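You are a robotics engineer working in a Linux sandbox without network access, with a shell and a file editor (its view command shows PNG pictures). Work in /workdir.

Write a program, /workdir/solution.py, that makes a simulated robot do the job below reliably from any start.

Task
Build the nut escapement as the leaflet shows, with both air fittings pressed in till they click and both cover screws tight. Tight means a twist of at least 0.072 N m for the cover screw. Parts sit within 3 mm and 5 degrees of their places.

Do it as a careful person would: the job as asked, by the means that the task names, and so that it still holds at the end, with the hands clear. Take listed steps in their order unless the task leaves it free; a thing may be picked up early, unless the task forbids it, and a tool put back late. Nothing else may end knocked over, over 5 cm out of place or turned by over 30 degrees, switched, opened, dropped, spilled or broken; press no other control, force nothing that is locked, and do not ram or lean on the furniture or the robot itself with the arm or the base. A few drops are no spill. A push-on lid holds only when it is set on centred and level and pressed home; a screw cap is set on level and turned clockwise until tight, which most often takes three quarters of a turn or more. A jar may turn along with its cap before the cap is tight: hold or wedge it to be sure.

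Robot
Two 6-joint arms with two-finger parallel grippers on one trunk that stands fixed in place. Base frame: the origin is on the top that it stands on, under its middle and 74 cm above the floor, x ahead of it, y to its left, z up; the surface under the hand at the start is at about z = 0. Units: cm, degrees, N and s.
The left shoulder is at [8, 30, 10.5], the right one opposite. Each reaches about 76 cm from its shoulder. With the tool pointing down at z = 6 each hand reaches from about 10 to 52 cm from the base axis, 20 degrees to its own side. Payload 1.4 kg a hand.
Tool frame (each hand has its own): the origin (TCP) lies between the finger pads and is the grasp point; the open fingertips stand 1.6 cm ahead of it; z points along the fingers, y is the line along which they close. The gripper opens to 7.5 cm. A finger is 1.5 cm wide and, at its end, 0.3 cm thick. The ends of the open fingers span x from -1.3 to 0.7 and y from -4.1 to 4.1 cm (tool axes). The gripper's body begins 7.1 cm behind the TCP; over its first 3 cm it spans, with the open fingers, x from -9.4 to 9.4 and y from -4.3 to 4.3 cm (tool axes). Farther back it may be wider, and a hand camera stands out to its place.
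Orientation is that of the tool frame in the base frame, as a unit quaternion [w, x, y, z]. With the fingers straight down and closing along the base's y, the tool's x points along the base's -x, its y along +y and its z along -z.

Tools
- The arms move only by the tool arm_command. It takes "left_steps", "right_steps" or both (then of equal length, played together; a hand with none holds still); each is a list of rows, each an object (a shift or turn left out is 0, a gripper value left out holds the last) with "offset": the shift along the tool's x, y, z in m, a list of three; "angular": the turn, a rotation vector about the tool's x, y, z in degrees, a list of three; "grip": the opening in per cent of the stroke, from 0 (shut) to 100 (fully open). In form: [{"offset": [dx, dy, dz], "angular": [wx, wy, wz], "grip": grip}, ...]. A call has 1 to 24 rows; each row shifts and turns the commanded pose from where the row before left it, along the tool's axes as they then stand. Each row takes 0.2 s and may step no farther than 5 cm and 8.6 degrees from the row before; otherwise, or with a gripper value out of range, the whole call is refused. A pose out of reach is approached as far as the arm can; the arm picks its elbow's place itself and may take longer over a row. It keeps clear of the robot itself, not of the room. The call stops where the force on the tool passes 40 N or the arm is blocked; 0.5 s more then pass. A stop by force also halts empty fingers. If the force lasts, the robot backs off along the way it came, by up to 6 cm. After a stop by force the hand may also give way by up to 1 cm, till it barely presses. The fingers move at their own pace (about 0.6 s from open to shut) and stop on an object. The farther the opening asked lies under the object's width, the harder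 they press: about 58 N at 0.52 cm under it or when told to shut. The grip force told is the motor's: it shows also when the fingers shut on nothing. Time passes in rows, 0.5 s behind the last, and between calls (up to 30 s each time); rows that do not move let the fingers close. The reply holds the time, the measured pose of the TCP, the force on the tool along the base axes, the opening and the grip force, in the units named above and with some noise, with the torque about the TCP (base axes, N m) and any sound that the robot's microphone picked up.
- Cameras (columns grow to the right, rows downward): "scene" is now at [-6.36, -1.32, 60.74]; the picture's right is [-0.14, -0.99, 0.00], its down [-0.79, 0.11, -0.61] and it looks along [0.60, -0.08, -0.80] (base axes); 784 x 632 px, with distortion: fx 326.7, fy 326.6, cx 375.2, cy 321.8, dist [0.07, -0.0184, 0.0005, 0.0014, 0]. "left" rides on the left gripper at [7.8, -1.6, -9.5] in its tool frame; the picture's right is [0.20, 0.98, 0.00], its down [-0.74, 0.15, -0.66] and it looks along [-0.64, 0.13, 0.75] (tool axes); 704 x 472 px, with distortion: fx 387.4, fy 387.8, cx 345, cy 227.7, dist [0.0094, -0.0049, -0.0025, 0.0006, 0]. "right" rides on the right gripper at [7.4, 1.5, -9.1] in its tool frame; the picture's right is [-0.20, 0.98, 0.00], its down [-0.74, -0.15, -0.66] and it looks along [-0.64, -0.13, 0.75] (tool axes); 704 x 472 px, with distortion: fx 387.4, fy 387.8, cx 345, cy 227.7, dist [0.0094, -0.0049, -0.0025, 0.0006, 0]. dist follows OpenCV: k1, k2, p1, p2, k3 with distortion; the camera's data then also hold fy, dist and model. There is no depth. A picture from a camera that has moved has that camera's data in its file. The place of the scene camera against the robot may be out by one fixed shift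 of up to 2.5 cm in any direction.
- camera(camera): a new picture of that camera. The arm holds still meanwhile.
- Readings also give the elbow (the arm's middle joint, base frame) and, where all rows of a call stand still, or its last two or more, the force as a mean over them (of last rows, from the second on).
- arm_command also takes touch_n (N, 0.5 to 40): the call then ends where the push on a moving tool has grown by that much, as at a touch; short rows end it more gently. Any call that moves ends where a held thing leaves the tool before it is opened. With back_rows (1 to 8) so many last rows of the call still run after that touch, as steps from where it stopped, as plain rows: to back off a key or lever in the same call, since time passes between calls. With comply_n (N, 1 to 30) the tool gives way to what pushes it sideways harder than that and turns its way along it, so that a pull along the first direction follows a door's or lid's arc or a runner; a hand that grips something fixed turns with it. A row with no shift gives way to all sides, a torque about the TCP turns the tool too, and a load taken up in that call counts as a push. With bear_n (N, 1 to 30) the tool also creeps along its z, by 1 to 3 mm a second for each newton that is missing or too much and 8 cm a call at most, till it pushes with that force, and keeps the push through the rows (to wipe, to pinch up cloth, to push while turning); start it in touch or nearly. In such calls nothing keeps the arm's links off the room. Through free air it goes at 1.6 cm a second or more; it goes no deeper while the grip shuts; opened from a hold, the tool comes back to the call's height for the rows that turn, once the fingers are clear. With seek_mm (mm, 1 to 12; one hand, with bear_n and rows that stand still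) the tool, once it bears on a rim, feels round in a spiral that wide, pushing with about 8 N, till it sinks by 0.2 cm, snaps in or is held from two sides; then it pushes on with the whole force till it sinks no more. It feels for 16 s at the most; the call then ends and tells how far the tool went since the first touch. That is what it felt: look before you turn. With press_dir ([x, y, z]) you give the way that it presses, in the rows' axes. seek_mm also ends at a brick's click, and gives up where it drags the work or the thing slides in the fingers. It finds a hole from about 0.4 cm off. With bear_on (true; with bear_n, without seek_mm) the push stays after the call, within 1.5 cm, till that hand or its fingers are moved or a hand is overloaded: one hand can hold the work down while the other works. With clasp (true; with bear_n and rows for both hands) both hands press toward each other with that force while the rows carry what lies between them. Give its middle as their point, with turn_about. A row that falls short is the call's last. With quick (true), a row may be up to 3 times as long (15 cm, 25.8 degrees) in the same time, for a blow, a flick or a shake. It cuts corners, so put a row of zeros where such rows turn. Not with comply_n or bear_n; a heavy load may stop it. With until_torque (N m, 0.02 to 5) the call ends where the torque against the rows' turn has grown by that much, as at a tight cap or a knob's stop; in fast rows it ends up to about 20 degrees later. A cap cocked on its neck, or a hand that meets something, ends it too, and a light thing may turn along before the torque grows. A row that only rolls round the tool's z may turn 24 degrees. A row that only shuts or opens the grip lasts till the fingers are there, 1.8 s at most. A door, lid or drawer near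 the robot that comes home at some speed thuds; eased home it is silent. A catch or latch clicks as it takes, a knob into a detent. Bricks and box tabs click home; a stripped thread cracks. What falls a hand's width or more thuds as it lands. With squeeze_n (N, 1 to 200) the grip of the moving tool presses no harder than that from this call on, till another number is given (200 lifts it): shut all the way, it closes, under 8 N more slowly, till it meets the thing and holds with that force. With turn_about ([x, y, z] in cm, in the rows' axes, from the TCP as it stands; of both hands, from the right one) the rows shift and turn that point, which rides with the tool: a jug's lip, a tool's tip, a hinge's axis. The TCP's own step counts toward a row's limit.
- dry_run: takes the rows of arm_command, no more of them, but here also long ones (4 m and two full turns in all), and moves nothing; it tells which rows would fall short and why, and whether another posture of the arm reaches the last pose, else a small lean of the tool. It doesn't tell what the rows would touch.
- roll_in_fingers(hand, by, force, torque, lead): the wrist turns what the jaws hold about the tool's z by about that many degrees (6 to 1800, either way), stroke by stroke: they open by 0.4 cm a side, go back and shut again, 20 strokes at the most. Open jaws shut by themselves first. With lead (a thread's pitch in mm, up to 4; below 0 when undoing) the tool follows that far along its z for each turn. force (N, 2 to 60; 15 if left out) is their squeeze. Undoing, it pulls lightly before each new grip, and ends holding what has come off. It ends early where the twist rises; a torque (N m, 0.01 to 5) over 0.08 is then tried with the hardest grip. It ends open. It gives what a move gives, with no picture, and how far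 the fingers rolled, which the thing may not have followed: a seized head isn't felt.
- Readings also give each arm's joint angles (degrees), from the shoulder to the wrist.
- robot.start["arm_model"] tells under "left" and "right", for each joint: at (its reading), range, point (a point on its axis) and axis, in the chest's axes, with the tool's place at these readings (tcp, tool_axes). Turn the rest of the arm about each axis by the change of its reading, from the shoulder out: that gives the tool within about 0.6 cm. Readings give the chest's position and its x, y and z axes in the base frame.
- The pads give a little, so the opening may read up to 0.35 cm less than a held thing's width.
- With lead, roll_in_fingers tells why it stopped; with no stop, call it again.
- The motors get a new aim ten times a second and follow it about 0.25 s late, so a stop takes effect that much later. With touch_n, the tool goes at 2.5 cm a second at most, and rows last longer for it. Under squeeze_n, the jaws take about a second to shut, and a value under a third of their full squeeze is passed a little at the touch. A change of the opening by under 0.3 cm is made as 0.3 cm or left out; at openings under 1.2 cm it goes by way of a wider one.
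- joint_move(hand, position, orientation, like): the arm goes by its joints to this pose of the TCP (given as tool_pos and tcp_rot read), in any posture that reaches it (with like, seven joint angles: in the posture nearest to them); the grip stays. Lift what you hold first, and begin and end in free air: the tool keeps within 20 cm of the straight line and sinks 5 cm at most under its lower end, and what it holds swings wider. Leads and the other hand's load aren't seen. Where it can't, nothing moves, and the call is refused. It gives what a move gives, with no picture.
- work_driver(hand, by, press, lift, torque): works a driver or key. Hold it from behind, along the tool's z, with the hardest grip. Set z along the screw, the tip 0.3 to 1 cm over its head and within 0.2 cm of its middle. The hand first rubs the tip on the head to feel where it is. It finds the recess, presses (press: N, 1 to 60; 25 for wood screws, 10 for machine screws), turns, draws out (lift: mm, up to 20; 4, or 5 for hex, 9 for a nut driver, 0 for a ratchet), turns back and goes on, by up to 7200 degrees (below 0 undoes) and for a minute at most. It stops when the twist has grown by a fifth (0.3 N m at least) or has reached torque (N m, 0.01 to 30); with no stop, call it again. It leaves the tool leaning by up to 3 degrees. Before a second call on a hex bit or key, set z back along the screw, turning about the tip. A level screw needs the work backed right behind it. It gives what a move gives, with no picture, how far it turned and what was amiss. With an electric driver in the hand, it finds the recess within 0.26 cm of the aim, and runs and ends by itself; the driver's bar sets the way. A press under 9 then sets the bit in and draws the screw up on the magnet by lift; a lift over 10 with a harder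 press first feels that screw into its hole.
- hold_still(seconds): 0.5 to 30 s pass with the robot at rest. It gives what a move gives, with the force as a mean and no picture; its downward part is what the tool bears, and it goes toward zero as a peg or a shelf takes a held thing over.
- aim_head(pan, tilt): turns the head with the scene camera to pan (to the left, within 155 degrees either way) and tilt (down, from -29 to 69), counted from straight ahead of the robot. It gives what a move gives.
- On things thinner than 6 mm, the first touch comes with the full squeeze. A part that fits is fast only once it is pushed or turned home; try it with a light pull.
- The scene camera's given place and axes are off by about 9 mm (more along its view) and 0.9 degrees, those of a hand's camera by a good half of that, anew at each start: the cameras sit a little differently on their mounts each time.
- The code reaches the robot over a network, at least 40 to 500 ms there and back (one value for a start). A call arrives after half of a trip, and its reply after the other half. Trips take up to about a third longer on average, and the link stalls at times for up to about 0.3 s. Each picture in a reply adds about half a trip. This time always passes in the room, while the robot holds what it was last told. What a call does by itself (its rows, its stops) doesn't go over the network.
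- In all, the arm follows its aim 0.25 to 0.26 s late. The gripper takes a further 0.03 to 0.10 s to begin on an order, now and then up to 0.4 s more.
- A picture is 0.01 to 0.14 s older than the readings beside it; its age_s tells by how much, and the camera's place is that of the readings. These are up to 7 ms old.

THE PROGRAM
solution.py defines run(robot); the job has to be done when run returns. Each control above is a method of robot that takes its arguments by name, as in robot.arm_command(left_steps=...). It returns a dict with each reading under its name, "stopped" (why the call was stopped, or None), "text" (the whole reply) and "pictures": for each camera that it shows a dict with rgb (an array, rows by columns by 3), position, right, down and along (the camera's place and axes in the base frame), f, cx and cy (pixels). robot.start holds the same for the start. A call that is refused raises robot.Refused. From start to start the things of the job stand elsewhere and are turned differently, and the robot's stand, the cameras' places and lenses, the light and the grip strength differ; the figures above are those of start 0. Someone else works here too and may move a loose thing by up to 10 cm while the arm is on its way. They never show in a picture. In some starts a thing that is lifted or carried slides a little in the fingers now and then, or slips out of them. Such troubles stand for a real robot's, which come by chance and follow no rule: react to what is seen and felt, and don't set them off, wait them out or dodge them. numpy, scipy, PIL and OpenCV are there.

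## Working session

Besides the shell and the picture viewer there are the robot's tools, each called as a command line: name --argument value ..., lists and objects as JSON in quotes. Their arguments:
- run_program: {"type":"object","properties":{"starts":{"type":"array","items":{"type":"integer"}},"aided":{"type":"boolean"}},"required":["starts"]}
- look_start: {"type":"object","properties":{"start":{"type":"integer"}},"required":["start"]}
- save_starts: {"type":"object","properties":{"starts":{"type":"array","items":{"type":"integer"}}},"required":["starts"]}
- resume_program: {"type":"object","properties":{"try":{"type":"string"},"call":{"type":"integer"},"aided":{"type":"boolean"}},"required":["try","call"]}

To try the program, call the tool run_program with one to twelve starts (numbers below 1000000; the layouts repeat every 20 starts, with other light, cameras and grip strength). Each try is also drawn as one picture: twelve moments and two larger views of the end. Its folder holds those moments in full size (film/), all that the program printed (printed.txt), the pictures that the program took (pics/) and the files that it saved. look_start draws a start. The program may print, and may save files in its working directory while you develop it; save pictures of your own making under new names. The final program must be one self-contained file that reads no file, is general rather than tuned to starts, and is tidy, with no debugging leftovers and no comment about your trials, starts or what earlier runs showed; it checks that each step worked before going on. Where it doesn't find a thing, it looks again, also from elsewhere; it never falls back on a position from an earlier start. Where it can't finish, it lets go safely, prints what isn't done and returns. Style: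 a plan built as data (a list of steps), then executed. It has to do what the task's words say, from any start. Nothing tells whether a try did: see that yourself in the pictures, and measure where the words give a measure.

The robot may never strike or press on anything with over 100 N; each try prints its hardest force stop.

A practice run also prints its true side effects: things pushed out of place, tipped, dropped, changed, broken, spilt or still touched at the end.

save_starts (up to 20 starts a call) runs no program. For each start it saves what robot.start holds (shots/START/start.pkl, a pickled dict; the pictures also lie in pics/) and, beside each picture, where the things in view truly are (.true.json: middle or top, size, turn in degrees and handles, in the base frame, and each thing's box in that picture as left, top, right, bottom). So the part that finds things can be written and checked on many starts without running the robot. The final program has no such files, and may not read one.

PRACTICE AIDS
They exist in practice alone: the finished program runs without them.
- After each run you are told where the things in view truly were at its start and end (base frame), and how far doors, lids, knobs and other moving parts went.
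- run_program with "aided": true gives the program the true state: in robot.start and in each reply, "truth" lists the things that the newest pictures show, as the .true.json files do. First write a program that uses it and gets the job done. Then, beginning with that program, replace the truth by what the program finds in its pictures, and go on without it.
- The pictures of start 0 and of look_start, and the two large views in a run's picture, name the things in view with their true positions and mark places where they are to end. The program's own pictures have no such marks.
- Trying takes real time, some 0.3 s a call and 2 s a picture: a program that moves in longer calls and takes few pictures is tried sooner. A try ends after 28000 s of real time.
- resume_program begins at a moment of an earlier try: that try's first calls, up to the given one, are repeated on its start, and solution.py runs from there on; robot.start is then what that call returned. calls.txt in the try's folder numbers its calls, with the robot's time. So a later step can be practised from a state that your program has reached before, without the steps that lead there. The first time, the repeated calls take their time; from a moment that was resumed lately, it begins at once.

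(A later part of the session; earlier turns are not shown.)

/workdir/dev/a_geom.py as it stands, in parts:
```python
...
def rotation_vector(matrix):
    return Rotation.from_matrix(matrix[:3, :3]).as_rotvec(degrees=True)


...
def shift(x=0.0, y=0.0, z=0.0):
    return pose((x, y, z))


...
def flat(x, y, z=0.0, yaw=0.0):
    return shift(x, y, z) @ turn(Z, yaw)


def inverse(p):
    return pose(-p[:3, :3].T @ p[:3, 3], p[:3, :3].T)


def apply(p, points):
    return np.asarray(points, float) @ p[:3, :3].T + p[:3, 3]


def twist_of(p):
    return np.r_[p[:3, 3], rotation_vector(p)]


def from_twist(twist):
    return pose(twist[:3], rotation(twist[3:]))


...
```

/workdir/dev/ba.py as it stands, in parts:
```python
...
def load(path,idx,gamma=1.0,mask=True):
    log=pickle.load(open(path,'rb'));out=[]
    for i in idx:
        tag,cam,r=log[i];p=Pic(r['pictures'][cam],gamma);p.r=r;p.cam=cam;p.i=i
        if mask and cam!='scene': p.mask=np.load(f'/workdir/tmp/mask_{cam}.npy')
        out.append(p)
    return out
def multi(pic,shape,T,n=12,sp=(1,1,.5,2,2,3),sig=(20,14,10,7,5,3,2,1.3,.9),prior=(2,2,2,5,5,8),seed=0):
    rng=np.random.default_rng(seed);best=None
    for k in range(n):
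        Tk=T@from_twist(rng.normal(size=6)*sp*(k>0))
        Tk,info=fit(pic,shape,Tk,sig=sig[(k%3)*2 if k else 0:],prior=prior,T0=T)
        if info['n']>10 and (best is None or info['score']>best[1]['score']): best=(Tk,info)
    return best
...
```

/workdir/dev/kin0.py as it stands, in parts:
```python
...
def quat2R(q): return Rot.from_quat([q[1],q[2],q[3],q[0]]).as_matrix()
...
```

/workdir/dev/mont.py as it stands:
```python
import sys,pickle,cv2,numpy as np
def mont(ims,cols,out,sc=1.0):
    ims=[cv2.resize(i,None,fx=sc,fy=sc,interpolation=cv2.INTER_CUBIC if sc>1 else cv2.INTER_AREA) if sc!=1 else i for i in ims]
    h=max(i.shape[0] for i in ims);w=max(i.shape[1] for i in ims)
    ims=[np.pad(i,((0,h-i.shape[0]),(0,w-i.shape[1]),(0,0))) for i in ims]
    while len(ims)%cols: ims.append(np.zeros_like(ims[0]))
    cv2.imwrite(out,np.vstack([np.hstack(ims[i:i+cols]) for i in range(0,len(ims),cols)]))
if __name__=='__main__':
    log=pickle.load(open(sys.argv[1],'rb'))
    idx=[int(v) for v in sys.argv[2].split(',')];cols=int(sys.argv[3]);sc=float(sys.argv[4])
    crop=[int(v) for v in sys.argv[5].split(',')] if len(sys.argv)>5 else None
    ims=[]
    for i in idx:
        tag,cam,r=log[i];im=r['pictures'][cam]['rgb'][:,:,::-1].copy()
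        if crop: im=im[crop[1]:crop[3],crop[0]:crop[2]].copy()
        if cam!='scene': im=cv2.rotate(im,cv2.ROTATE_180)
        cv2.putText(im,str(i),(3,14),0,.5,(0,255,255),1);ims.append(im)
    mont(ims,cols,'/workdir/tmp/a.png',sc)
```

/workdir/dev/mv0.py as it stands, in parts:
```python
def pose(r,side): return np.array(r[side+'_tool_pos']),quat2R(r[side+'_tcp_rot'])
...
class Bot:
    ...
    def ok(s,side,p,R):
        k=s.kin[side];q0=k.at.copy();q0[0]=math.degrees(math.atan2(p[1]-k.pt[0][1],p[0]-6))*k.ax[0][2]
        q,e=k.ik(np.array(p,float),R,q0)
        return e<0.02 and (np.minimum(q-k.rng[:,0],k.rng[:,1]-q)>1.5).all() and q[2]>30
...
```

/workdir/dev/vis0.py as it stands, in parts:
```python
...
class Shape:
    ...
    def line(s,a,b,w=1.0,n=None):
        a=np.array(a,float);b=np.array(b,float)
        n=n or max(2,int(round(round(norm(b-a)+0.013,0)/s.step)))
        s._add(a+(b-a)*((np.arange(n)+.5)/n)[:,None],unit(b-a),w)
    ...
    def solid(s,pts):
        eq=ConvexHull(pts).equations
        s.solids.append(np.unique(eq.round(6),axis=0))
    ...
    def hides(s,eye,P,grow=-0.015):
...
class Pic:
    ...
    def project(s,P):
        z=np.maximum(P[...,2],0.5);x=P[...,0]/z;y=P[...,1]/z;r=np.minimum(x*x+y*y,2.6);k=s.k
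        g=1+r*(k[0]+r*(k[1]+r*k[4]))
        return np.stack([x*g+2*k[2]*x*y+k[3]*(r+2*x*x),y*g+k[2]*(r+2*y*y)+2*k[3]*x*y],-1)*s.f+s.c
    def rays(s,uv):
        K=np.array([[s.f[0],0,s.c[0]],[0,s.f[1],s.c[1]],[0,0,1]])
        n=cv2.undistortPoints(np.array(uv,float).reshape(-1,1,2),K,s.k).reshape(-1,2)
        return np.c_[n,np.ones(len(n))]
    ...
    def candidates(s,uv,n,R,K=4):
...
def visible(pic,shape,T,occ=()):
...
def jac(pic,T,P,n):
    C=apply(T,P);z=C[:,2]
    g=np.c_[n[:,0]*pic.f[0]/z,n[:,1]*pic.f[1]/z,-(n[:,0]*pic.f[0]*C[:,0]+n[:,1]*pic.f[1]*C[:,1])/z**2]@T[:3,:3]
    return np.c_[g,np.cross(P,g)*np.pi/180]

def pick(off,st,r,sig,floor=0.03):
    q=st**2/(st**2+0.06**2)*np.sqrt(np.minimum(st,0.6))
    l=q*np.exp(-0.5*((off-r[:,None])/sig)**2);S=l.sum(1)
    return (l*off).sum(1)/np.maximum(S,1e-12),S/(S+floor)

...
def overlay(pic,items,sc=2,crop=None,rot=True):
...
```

```bash
cd /workdir/dev && cat > m_fing.py <<'EOF'
from ba import *
import kin0
np.set_printoptions(suppress=True,linewidth=200)
def toolpose(r,s): return pose(r[s+'_tool_pos'],kin0.quat2R(r[s+'_tcp_rot']))
par=dict(zt=1.6,xn0=.5,xn1=1.3,yp=0.,y0=0.,xf0=-.55,xf1=-2.2,xf2=-4.,t0=.2,zk=-1.8,yk=.65,yn=1.85,xk=0.,xn=0.)
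def make(p,o):
    s=Shape(.25)
    for sg in(-1,1):
        def V(x,y,z): return np.array([x,sg*(o/2+y),z])
        def nx(z): return p['xn0']+(p['xn1']-p['xn0'])*(p['zt']-z)/(p['zt']+5.5)
        def py(z): return p['y0']+p['yp']*(p['zt']-z)/(p['zt']+5.5)
        zt=p['zt']
        tn=V(p['xn0'],p['y0'],zt);tf=V(p['xf0'],p['y0'],zt);to=V(p['xn0'],p['t0'],zt);tfo=V(p['xf0'],p['t0'],zt)
        rn=V(nx(-5.5),py(-5.5),-5.5);f1=V(p['xf1'],py(-1.2),-1.2);f2=V(p['xf2'],py(-4),-4)
        k=V(nx(p['zk'])+p['xk'],p['yk'],p['zk']);kn=V(nx(-5.3)+p['xn'],p['yn'],-5.3)
        s.line(tn,rn,.5,n=24);s.line(tn,tf,1,n=8);s.line(tf,f1,1,n=12);s.line(f1,f2,1,n=12);s.line(to,k,1,n=14);s.line(k,kn,1,n=16);s.line(tn,to,1,n=4)
        s.solid([tn,tf,to,tfo,f1,k,V(nx(p['zk']),py(p['zk']),p['zk'])]);s.solid([f1,k,V(nx(p['zk']),py(p['zk']),p['zk']),kn,rn,f2])
    return s
def group_bundle(groups,par,free,sigs):
    par=dict(par)
    for s in sigs:
        cache={}
        def get(o):
            if o not in cache: cache[o]=(make(par,o),[make({**par,k:par[k]+1e-4},o) for k in free])
            return cache[o]
        m=len(free);H=np.eye(m);g=np.zeros(m);keep=[];ss=sw=0
        for G in groups:
            T=G['T'];L=np.diag(1/np.array([.4,.4,.8,.5,.5,.5])**2)
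            # T = inverse(camera in tool); perturbation on the left (camera frame)
            Haa=L.copy();ga=-L@twist_of(T@inverse(G['T0']));Hab=np.zeros((6,m))
            for pic,o in G['pics']:
                sh,shs=get(o);ok,P,W,uv,n=visible(pic,sh,T)
                off,st=pic.candidates(uv[ok],n[ok],max(3,round(2.5*s)));tg,w=pick(off,st,np.zeros(ok.sum()),s);w=w*W[ok]/(2*s)**2
                A=jac(pic,np.eye(4),apply(T,P[ok]),n[ok])
                B=np.array([((pic.project(apply(T,q.P[ok]))-uv[ok])*n[ok]).sum(1)/1e-4 for q in shs]).T.reshape(ok.sum(),m)
                Haa+=A.T@(A*w[:,None]);Hab+=A.T@(B*w[:,None]);ga+=A.T@(w*tg);H+=B.T@(B*w[:,None]);g+=B.T@(w*tg);ss+=(w*tg**2).sum();sw+=w.sum()
            H-=Hab.T@np.linalg.solve(Haa,Hab);g-=Hab.T@np.linalg.solve(Haa,ga);keep.append((Haa,Hab,ga))
        d=np.linalg.solve(H,g)
        for k,v in zip(free,d): par[k]+=v
        for G,(Haa,Hab,ga) in zip(groups,keep): G['T']=from_twist(np.linalg.solve(Haa,ga-Hab@d))@G['T'];G['cov']=np.linalg.inv(Haa)
    print('rms',math.sqrt(ss/sw),' '.join(f'{k}={par[k]:.3f}({e:.3f})' for k,e in zip(free,np.sqrt(np.diag(np.linalg.inv(H))))))
    return par
if __name__=='__main__':
    groups=[]
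    for s in(3,15,17):
        for cam,idx in(('right',(1,2,3,4)),('left',(44,45,46,47))):
            pics=load(f'../runs/005_start{s}/log.pkl',idx,mask=False)
            T0=inverse(pics[0].pose)@toolpose(pics[0].r,cam)
            print([p.r[cam+'_opening'] for p in pics])
            G=dict(pics=[(p,p.r[cam+'_opening']) for p in pics],T0=T0,name=(s,cam))
            G['T'],info=multi(pics[1],make(par,G['pics'][1][1]),T0,n=15,sp=(.5,.5,.5,.1,.1,.1),prior=(1,1,1,1,1,1));groups.append(G)
    p=group_bundle(groups,par,list(par),(6,6,4,4,3,3,2,2,1.5,1,1,.7,.7))
    for G in groups: print(G['name'],twist_of(G['T']@inverse(G['T0'])).round(2),np.sqrt(np.diag(G['cov'])).round(3))
    mont([overlay(pic,[(make(p,o),G['T'],())],2,crop=(130,130,600,472)) for G in groups[:2] for pic,o in G['pics'][::2]],2,'../tmp/a.png')
    pickle.dump((p,[(G['name'],G['T']) for G in groups]),open('../tmp/fing.pkl','wb'))
EOF
time python3 m_fing.py
```

```text
[7.5, 5.0, 2.5, 0.0]
[7.5, 5.0, 2.5, 0.0]
[7.5, 4.99, 2.5, 0.0]
[7.5, 4.99, 2.5, 0.0]
[7.5, 5.0, 2.5, 0.0]
[7.5, 5.0, 2.5, 0.0]
rms 0.6757706151049458 zt=0.887(0.164) xn0=0.806(0.194) xn1=1.099(0.189) yp=0.247(0.009) y0=-0.043(0.004) xf0=-0.379(0.198) xf1=-2.356(0.273) xf2=-4.560(0.261) t0=0.229(0.005) zk=-1.867(0.165) yk=0.664(0.008) yn=2.038(0.066) xk=-0.041(0.010) xn=-0.146(0.014)
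(3, 'right') [-0.31  0.06 -0.35  0.46 -0.66 -0.63] [0.014 0.017 0.013 0.094 0.066 0.05 ]
(3, 'left') [-0.5   0.07  0.56  0.4   0.36  0.12] [0.016 0.021 0.015 0.107 0.073 0.055]
(15, 'right') [-0.04 -0.26  0.09  0.29 -0.27 -0.31] [0.014 0.018 0.014 0.096 0.065 0.05 ]
(15, 'left') [ 0.38 -0.27  0.23 -0.14  1.16  0.26] [0.015 0.019 0.015 0.097 0.069 0.052]
(17, 'right') [ 0.11 -0.07  0.45 -0.23  0.04  0.27] [0.015 0.02  0.015 0.102 0.069 0.053]
(17, 'left') [-0.03 -0.49  0.82 -0.19  0.07 -0.56] [0.017 0.022 0.016 0.105 0.074 0.055]
real	0m5.940s
user	0m5.454s
sys	0m0.453s
```

View /workdir/tmp/a.png

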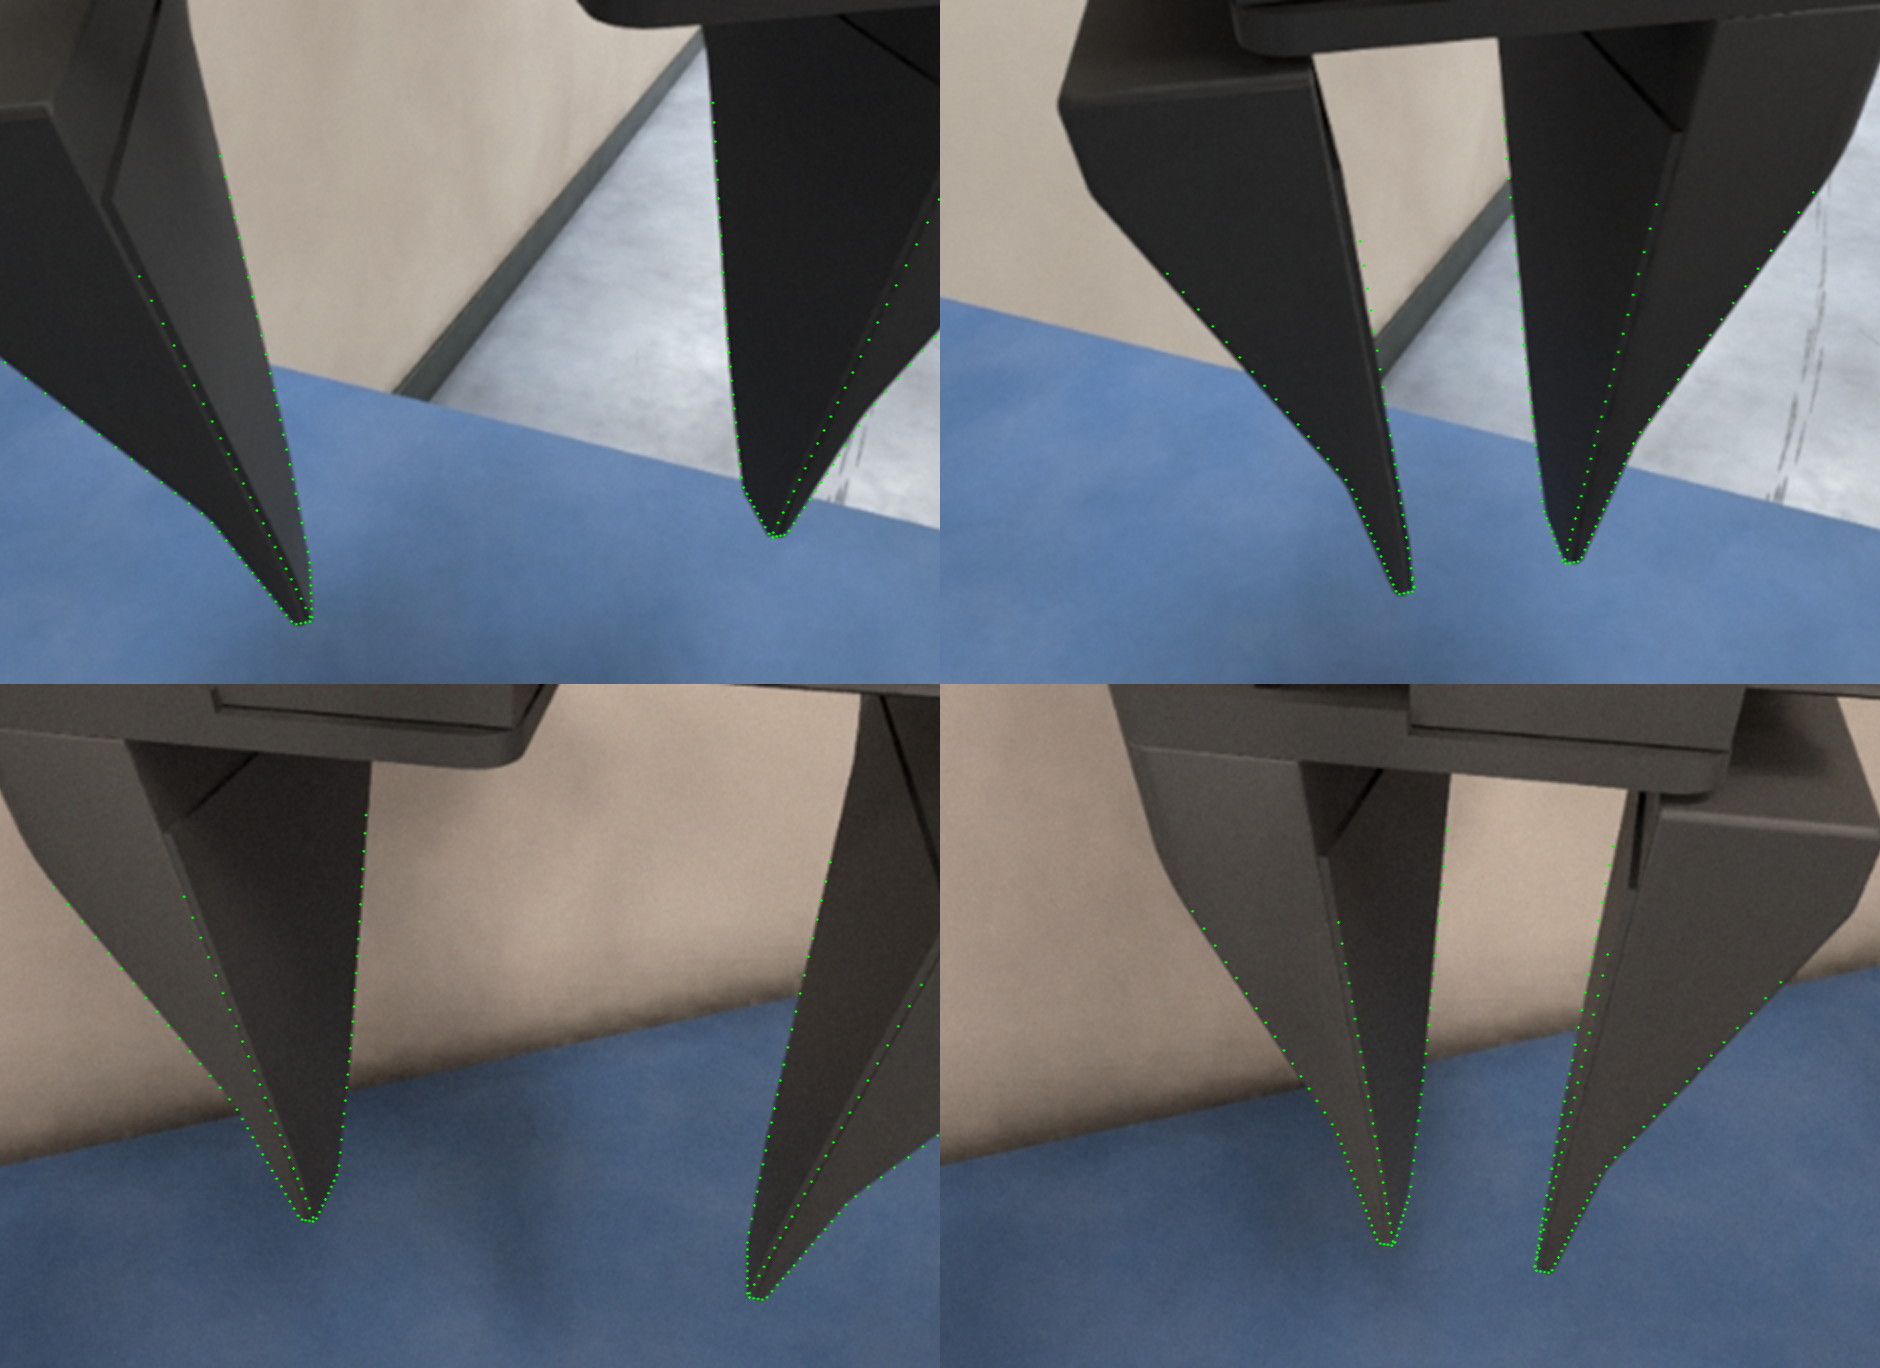

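```bash
cd /workdir/dev && cat > m_fing2.py <<'EOF'
import m_fing
from m_fing import *
base=dict(xn0=.8,zt=.89,xn1=1.1,xf0=-.38,ztf=.89,xf1=-2.35,xf2=-4.5,t0=.23,zk=-1.87,yk=.66,xk=.88,yn=2.0,xn=.95,yp=.25,yf1=.03,yf2=.13)
par={k+f:v for k,v in base.items() for f in'AB'};par['y0']=-.03
def verts(p,f):
    q={k:p[k+f] for k in base};y0=p['y0']
    return dict(tn=(q['xn0'],y0,q['zt']),tf=(q['xf0'],y0,q['ztf']),to=(q['xn0'],q['t0'],q['zt']),rn=(q['xn1'],q['yp'],-6.),f1=(q['xf1'],q['yf1'],-1.2),f2=(q['xf2'],q['yf2'],-4),k=(q['xk'],q['yk'],q['zk']),kn=(q['xn'],q['yn'],-5.5))
def make(p,o):
    s=Shape(.25)
    for sg,f in((-1,'A'),(1,'B')):
        v={k:np.array([x,sg*(o/2+y),z]) for k,(x,y,z) in verts(p,f).items()}
        for a,b,w,n in(('tn','rn',.4,24),('tn','tf',1,8),('tf','f1',1,12),('f1','f2',1,12),('to','k',1,14),('k','kn',1,16),('tn','to',1,4)): s.line(v[a],v[b],w,n=n)
        m=v['tn']+(v['rn']-v['tn'])*.4
        s.solid([v['tn'],v['tf'],v['to'],v['f1'],v['k'],m]);s.solid([v['f1'],v['k'],m,v['kn'],v['rn'],v['f2']])
    return s
m_fing.make=make
if __name__=='__main__':
    _,Ts=pickle.load(open('../tmp/fing.pkl','rb'));Ts=dict(Ts);groups=[]
    for s in(3,15,17):
        for cam,idx in(('right',(1,2,3,4)),('left',(44,45,46,47))):
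            pics=load(f'../runs/005_start{s}/log.pkl',idx,mask=False)
            T0=inverse(pics[0].pose)@toolpose(pics[0].r,cam)
            groups.append(dict(pics=[(p,p.r[cam+'_opening']) for p in pics],T0=T0,name=(s,cam),T=Ts[s,cam]))
    p=group_bundle(groups,par,list(par),(3,3,2,2,1.5,1,1,.7,.7))
    sh=make(p,7.5)
    for s in range(20):
        if s in(3,15,17): continue
        st=pickle.load(open(f'../shots/{s}/start.pkl','rb'))
        for cam in('left','right'):
            pic=Pic(st['pictures'][cam]);T0=inverse(pic.pose)@toolpose(st,cam)
            T,info=multi(pic,sh,T0,n=15,sp=(.6,.5,.6,.1,.1,.1),prior=(1,1,1,1,1,1))
            if info['score']>.6: groups.append(dict(pics=[(pic,7.5)],T0=T0,T=T,name=(s,cam)))
            else: print('skip',s,cam,info['score'])
    p=group_bundle(groups,p,list(par),(2,1.5,1,1,.7,.7,.7,.6))
    E=np.array([twist_of(G['T']@inverse(G['T0'])) for G in groups]);print(len(E),E.mean(0).round(2),E.std(0).round(2),np.abs(E).max(0).round(2))
    for G in groups[:8]: print(G['name'],twist_of(G['T']@inverse(G['T0'])).round(2),np.sqrt(np.diag(G['cov'])).round(3))
    for f in'AB': print(f,{k:np.round(v,2).tolist() for k,v in verts(p,f).items()})
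    pickle.dump((p,[(G['name'],G['T']) for G in groups]),open('../tmp/fing2.pkl','wb'))
EOF
time python3 m_fing2.py
```

```text
rms 0.6517552838330261 xn0A=0.821(0.166) xn0B=0.822(0.166) ztA=0.822(0.136) ztB=0.823(0.136) xn1A=1.155(0.162) xn1B=1.157(0.162) xf0A=-0.344(0.172) xf0B=-0.373(0.173) ztfA=0.888(0.138) ztfB=0.853(0.139) xf1A=-2.241(0.226) xf1B=-2.278(0.226) xf2A=-4.806(0.234) xf2B=-4.763(0.231) t0A=0.222(0.008) t0B=0.231(0.008) zkA=-1.931(0.139) zkB=-1.925(0.139) ykA=0.663(0.014) ykB=0.662(0.014) xkA=0.890(0.164) xkB=0.912(0.164) ynA=2.084(0.059) ynB=2.089(0.059) xnA=0.945(0.163) xnB=0.960(0.162) ypA=0.190(0.022) ypB=0.201(0.021) yf1A=0.015(0.013) yf1B=0.030(0.013) yf2A=0.201(0.021) yf2B=0.206(0.021) y0=-0.038(0.004)
rms 0.4312282461578788 xn0A=0.878(0.081) xn0B=0.902(0.081) ztA=0.866(0.066) ztB=0.836(0.066) xn1A=1.250(0.079) xn1B=1.215(0.079) xf0A=-0.273(0.084) xf0B=-0.270(0.085) ztfA=0.885(0.067) ztfB=0.868(0.067) xf1A=-2.102(0.116) xf1B=-2.085(0.116) xf2A=-4.620(0.121) xf2B=-4.586(0.121) t0A=0.245(0.005) t0B=0.243(0.005) zkA=-1.928(0.068) zkB=-1.918(0.068) ykA=0.652(0.008) ykB=0.662(0.008) xkA=0.989(0.081) xkB=0.993(0.081) ynA=2.063(0.030) ynB=2.095(0.030) xnA=1.058(0.080) xnB=1.047(0.080) ypA=0.209(0.011) ypB=0.240(0.011) yf1A=0.008(0.008) yf1B=0.013(0.008) yf2A=0.187(0.012) yf2B=0.190(0.012) y0=-0.031(0.003)
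40 [-0.09 -0.14  0.44 -0.   -0.02  0.01] [0.29 0.28 0.73 0.28 0.52 0.32] [0.74 0.8  2.34 0.52 1.28 0.8 ]
(3, 'right') [-0.3   0.09 -0.23  0.43 -0.62 -0.64] [0.012 0.015 0.012 0.081 0.059 0.044]
(3, 'left') [-0.56  0.09  0.69  0.32  0.5   0.12] [0.014 0.018 0.013 0.092 0.064 0.048]
(15, 'right') [-0.04 -0.23  0.21  0.28 -0.21 -0.31] [0.012 0.016 0.012 0.082 0.057 0.044]
(15, 'left') [ 0.34 -0.26  0.36 -0.23  1.28  0.3 ] [0.013 0.016 0.013 0.083 0.06  0.046]
(17, 'right') [ 0.11 -0.05  0.57 -0.27  0.11  0.28] [0.014 0.017 0.013 0.088 0.061 0.046]
(17, 'left') [-0.07 -0.47  0.95 -0.27  0.17 -0.53] [0.015 0.019 0.014 0.09  0.065 0.048]
(0, 'left') [-0.29  0.03  0.33 -0.02  0.48 -0.07] [0.035 0.026 0.018 0.135 0.144 0.081]
(0, 'right') [ 0.55 -0.08  2.34 -0.35 -0.58  0.3 ] [0.044 0.035 0.022 0.157 0.164 0.097]
A {'tn': [0.88, -0.03, 0.87], 'tf': [-0.27, -0.03, 0.88], 'to': [0.88, 0.24, 0.87], 'rn': [1.25, 0.21, -6.0], 'f1': [-2.1, 0.01, -1.2], 'f2': [-4.62, 0.19, -4.0], 'k': [0.99, 0.65, -1.93], 'kn': [1.06, 2.06, -5.5]}
B {'tn': [0.9, -0.03, 0.84], 'tf': [-0.27, -0.03, 0.87], 'to': [0.9, 0.24, 0.84], 'rn': [1.22, 0.24, -6.0], 'f1': [-2.09, 0.01, -1.2], 'f2': [-4.59, 0.19, -4.0], 'k': [0.99, 0.66, -1.92], 'kn': [1.05, 2.1, -5.5]}
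real	0m21.472s
user	0m20.882s
sys	0m0.481s
```

```bash
cd /workdir/dev && cat > t5.py <<'EOF'
from m_fing2 import *
import m_base
fp,FT=pickle.load(open('../tmp/fing2.pkl','rb'));FT=dict(FT)
bp=dict(L=9.73,W=7.745,h=1.8,xa=-7.25,xb=1.75,ya=-4.9,yb=-1.6,xs=-2.74,rs=.3,r=.29,rt=.29,ch=0,top=4.18,xr=6.807,yr0=-4.445,yr1=-.445,topr=3.05,xc=4.505,yc0=3.455,yc1=6.06,topc=2.87,sx0=3.56,sx1=5.47,sy0=-6.28,sy1=-5.35,sz=2.58)
sh=m_base.make(bp);fing=make(fp,7.5);data={}
for s in(3,15,17):
    for cam,idx in(('right',range(5,44)),('left',range(48,87))):
        pics=load(f'../runs/005_start{s}/log.pkl',idx,mask=False);Tct=FT[s,cam]@shift(.18,0,-.42)
        Tw=flat(32.8,2.2,0,-90);out=[];corr=np.eye(4)
        for p in pics:
            m=np.zeros(p.rgb.shape[:2],bool);m[385:]=True;p.mask=m
            for eq in [0]:
                g=np.mgrid[0:704:4,0:472:4].reshape(2,-1).T;Ti=inverse(FT[s,cam])
                h=fing.hides(Ti[:3,3],apply(Ti,p.rays(g)*30),.15).reshape(176,118).T
                p.mask|=cv2.resize(h.astype(np.uint8),(704,472),interpolation=cv2.INTER_NEAREST)>0
            tool=inverse(inverse(pics[0].pose)@toolpose(pics[0].r,cam))
            rd=toolpose(p.r,cam)
            T0=Tct@inverse(corr@rd)@Tw
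            T,info=multi(p,sh,T0,n=1,sig=(8,5,3,2,1.3,.9,.7))
            if info['score']<.7: T,info=multi(p,sh,T0,n=24,sp=(1.2,1.2,.5,2,2,3),sig=(20,14,10,7,5,3,2,1.3,.9,.7))
            true=Tw@inverse(T)@Tct
            if info['score']>.62:
                corr=pose(true[:3,3]-true[:3,:3]@rd[:3,:3].T@rd[:3,3],true[:3,:3]@rd[:3,:3].T) if p.i-idx[0]>=20 else np.eye(4)
                out.append(dict(i=p.i-idx[0],q=np.array(p.r[cam+'_joint angles'])[kin0.J],rd=rd,true=true,camrd=p.pose,cov=info['cov'],score=info['score'],T=T,Tct=Tct,cmd=pose(*p.r['cmd'][cam]),F=p.r[cam+'_mean force'],M=p.r[cam+'_moment']))
        data[s,cam]=out
        E=np.array([np.r_[o['true'][:3,3]-o['rd'][:3,3],rotation_vector(o['true'][:3,:3]@o['rd'][:3,:3].T)] for o in out if o['i']<20])
        print(s,cam,len(out),'mean',E.mean(0).round(2),'sd',E.std(0).round(2),flush=True)
pickle.dump(data,open('../tmp/kin.pkl','wb'))
EOF
time python3 t5.py
```

```text
3 right 39 mean [ 0.25 -0.34 -0.47 -1.53 -0.56 -2.33] sd [0.17 0.13 0.16 0.81 0.82 0.28]
3 left 39 mean [-0.1   0.16 -0.4   0.5   0.81 -0.07] sd [0.12 0.13 0.2  0.68 0.25 0.38]
15 right 39 mean [ 0.05  0.29 -0.04 -1.41 -2.83  1.94] sd [0.2  0.18 0.24 0.47 0.98 0.63]
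15 left 39 mean [ 0.83  0.63 -0.58  4.13 -0.09  1.41] sd [0.46 0.21 0.39 0.52 1.91 0.64]
17 right 38 mean [-0.69  0.98  0.41  1.57 -3.94 -0.61] sd [0.23 0.26 0.45 0.77 0.48 0.35]
17 left 39 mean [ 0.31  0.05 -0.18  1.82 -1.18  0.36] sd [0.22 0.11 0.23 0.36 0.66 0.5 ]
real	1m55.443s
user	1m54.536s
sys	0m1.066s
```

```bash
cd /workdir; ls -la . dev tmp runs | head -150; wc -l dev/*.py
```

```text
.:
total 40
drwxr-xr-x  8 agent agent 4096 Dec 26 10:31 .
drwxr-xr-x 22 root  root  4096 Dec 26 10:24 ..
drwxr-xr-x  2 agent agent 4096 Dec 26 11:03 dev
drwxr-xr-x  2 agent agent 4096 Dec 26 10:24 pics
drwxr-xr-x  8 agent agent 4096 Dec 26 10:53 runs
drwxr-xr-x 22 agent agent 4096 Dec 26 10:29 shots
-rw-r--r--  1 agent agent 6633 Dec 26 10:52 solution.py
drwxr-xr-x  3 agent agent 4096 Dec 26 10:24 start0
drwxr-xr-x  2 agent agent 4096 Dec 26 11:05 tmp

dev:
total 92
drwxr-xr-x 2 agent agent 4096 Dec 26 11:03 .
drwxr-xr-x 8 agent agent 4096 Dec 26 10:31 ..
-rw-r--r-- 1 agent agent 2035 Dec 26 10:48 a_geom.py
-rw-r--r-- 1 agent agent 2034 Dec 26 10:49 ba.py
-rw-r--r-- 1 agent agent 1753 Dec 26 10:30 kin0.py
-rw-r--r-- 1 agent agent 1312 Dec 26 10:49 m_base.py
-rw-r--r-- 1 agent agent 3644 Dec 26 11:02 m_fing.py
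-rw-r--r-- 1 agent agent 2494 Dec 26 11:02 m_fing2.py
-rw-r--r-- 1 agent agent 1061 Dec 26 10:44 mont.py
-rw-r--r-- 1 agent agent 2847 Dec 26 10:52 mv0.py
-rw-r--r-- 1 agent agent  661 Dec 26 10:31 p1.py
-rw-r--r-- 1 agent agent 1823 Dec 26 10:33 p2.py
-rw-r--r-- 1 agent agent 2033 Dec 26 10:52 p3.py
-rw-r--r-- 1 agent agent  278 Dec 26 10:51 parse4.py
-rw-r--r-- 1 agent agent  414 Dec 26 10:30 reach.py
-rw-r--r-- 1 agent agent  706 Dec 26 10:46 rect.py
-rw-r--r-- 1 agent agent  652 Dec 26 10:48 t1.py
-rw-r--r-- 1 agent agent  529 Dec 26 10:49 t2.py
-rw-r--r-- 1 agent agent 1758 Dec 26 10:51 t3.py
-rw-r--r-- 1 agent agent 1305 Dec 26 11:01 t4.py
-rw-r--r-- 1 agent agent 2046 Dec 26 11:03 t5.py
-rw-r--r-- 1 agent agent 7314 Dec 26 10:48 vis0.py

runs:
total 32
drwxr-xr-x 8 agent agent 4096 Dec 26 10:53 .
drwxr-xr-x 8 agent agent 4096 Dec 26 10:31 ..
drwxr-xr-x 3 agent agent 4096 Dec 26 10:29 002_start1
drwxr-xr-x 4 agent agent 4096 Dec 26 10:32 003_start0
drwxr-xr-x 4 agent agent 4096 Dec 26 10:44 004_start0
drwxr-xr-x 4 agent agent 4096 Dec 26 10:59 005_start15
drwxr-xr-x 4 agent agent 4096 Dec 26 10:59 005_start17
drwxr-xr-x 4 agent agent 4096 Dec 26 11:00 005_start3

tmp:
total 17924
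drwxr-xr-x 2 agent agent    4096 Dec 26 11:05 .
drwxr-xr-x 8 agent agent    4096 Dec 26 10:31 ..
-rw-r--r-- 1 agent agent 2259967 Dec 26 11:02 a.png
-rw-r--r-- 1 agent agent    4922 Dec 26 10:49 baseT.pkl
-rw-r--r-- 1 agent agent    4946 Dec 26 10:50 baseT1.0.pkl
-rw-r--r-- 1 agent agent    4946 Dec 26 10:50 baseT2.2.pkl
-rw-r--r-- 1 agent agent    1499 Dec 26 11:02 fing.pkl
-rw-r--r-- 1 agent agent    7710 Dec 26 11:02 fing2.pkl
-rw-r--r-- 1 agent agent 2844784 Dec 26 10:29 g0.png
-rw-r--r-- 1 agent agent 2901904 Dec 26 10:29 g1.png
-rw-r--r-- 1 agent agent 2750491 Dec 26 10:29 g2.png
-rw-r--r-- 1 agent agent 2871783 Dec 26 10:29 g3.png
-rw-r--r-- 1 agent agent 2863357 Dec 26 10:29 g4.png
-rw-r--r-- 1 agent agent  305658 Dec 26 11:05 kin.pkl
-rw-r--r-- 1 agent agent  332416 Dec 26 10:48 mask_left.npy
-rw-r--r-- 1 agent agent  332416 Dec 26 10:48 mask_right.npy
-rw-r--r-- 1 agent agent  438221 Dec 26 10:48 med_left.png
-rw-r--r-- 1 agent agent  382016 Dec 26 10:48 med_right.png
   92 dev/a_geom.py
   35 dev/ba.py
   42 dev/kin0.py
   18 dev/m_base.py
   55 dev/m_fing.py
   38 dev/m_fing2.py
   18 dev/mont.py
   58 dev/mv0.py
   15 dev/p1.py
   28 dev/p2.py
   39 dev/p3.py
    8 dev/parse4.py
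   13 dev/reach.py
   13 dev/rect.py
   11 dev/t1.py
   10 dev/t2.py
   31 dev/t3.py
   17 dev/t4.py
   28 dev/t5.py
  141 dev/vis0.py
  710 total
```

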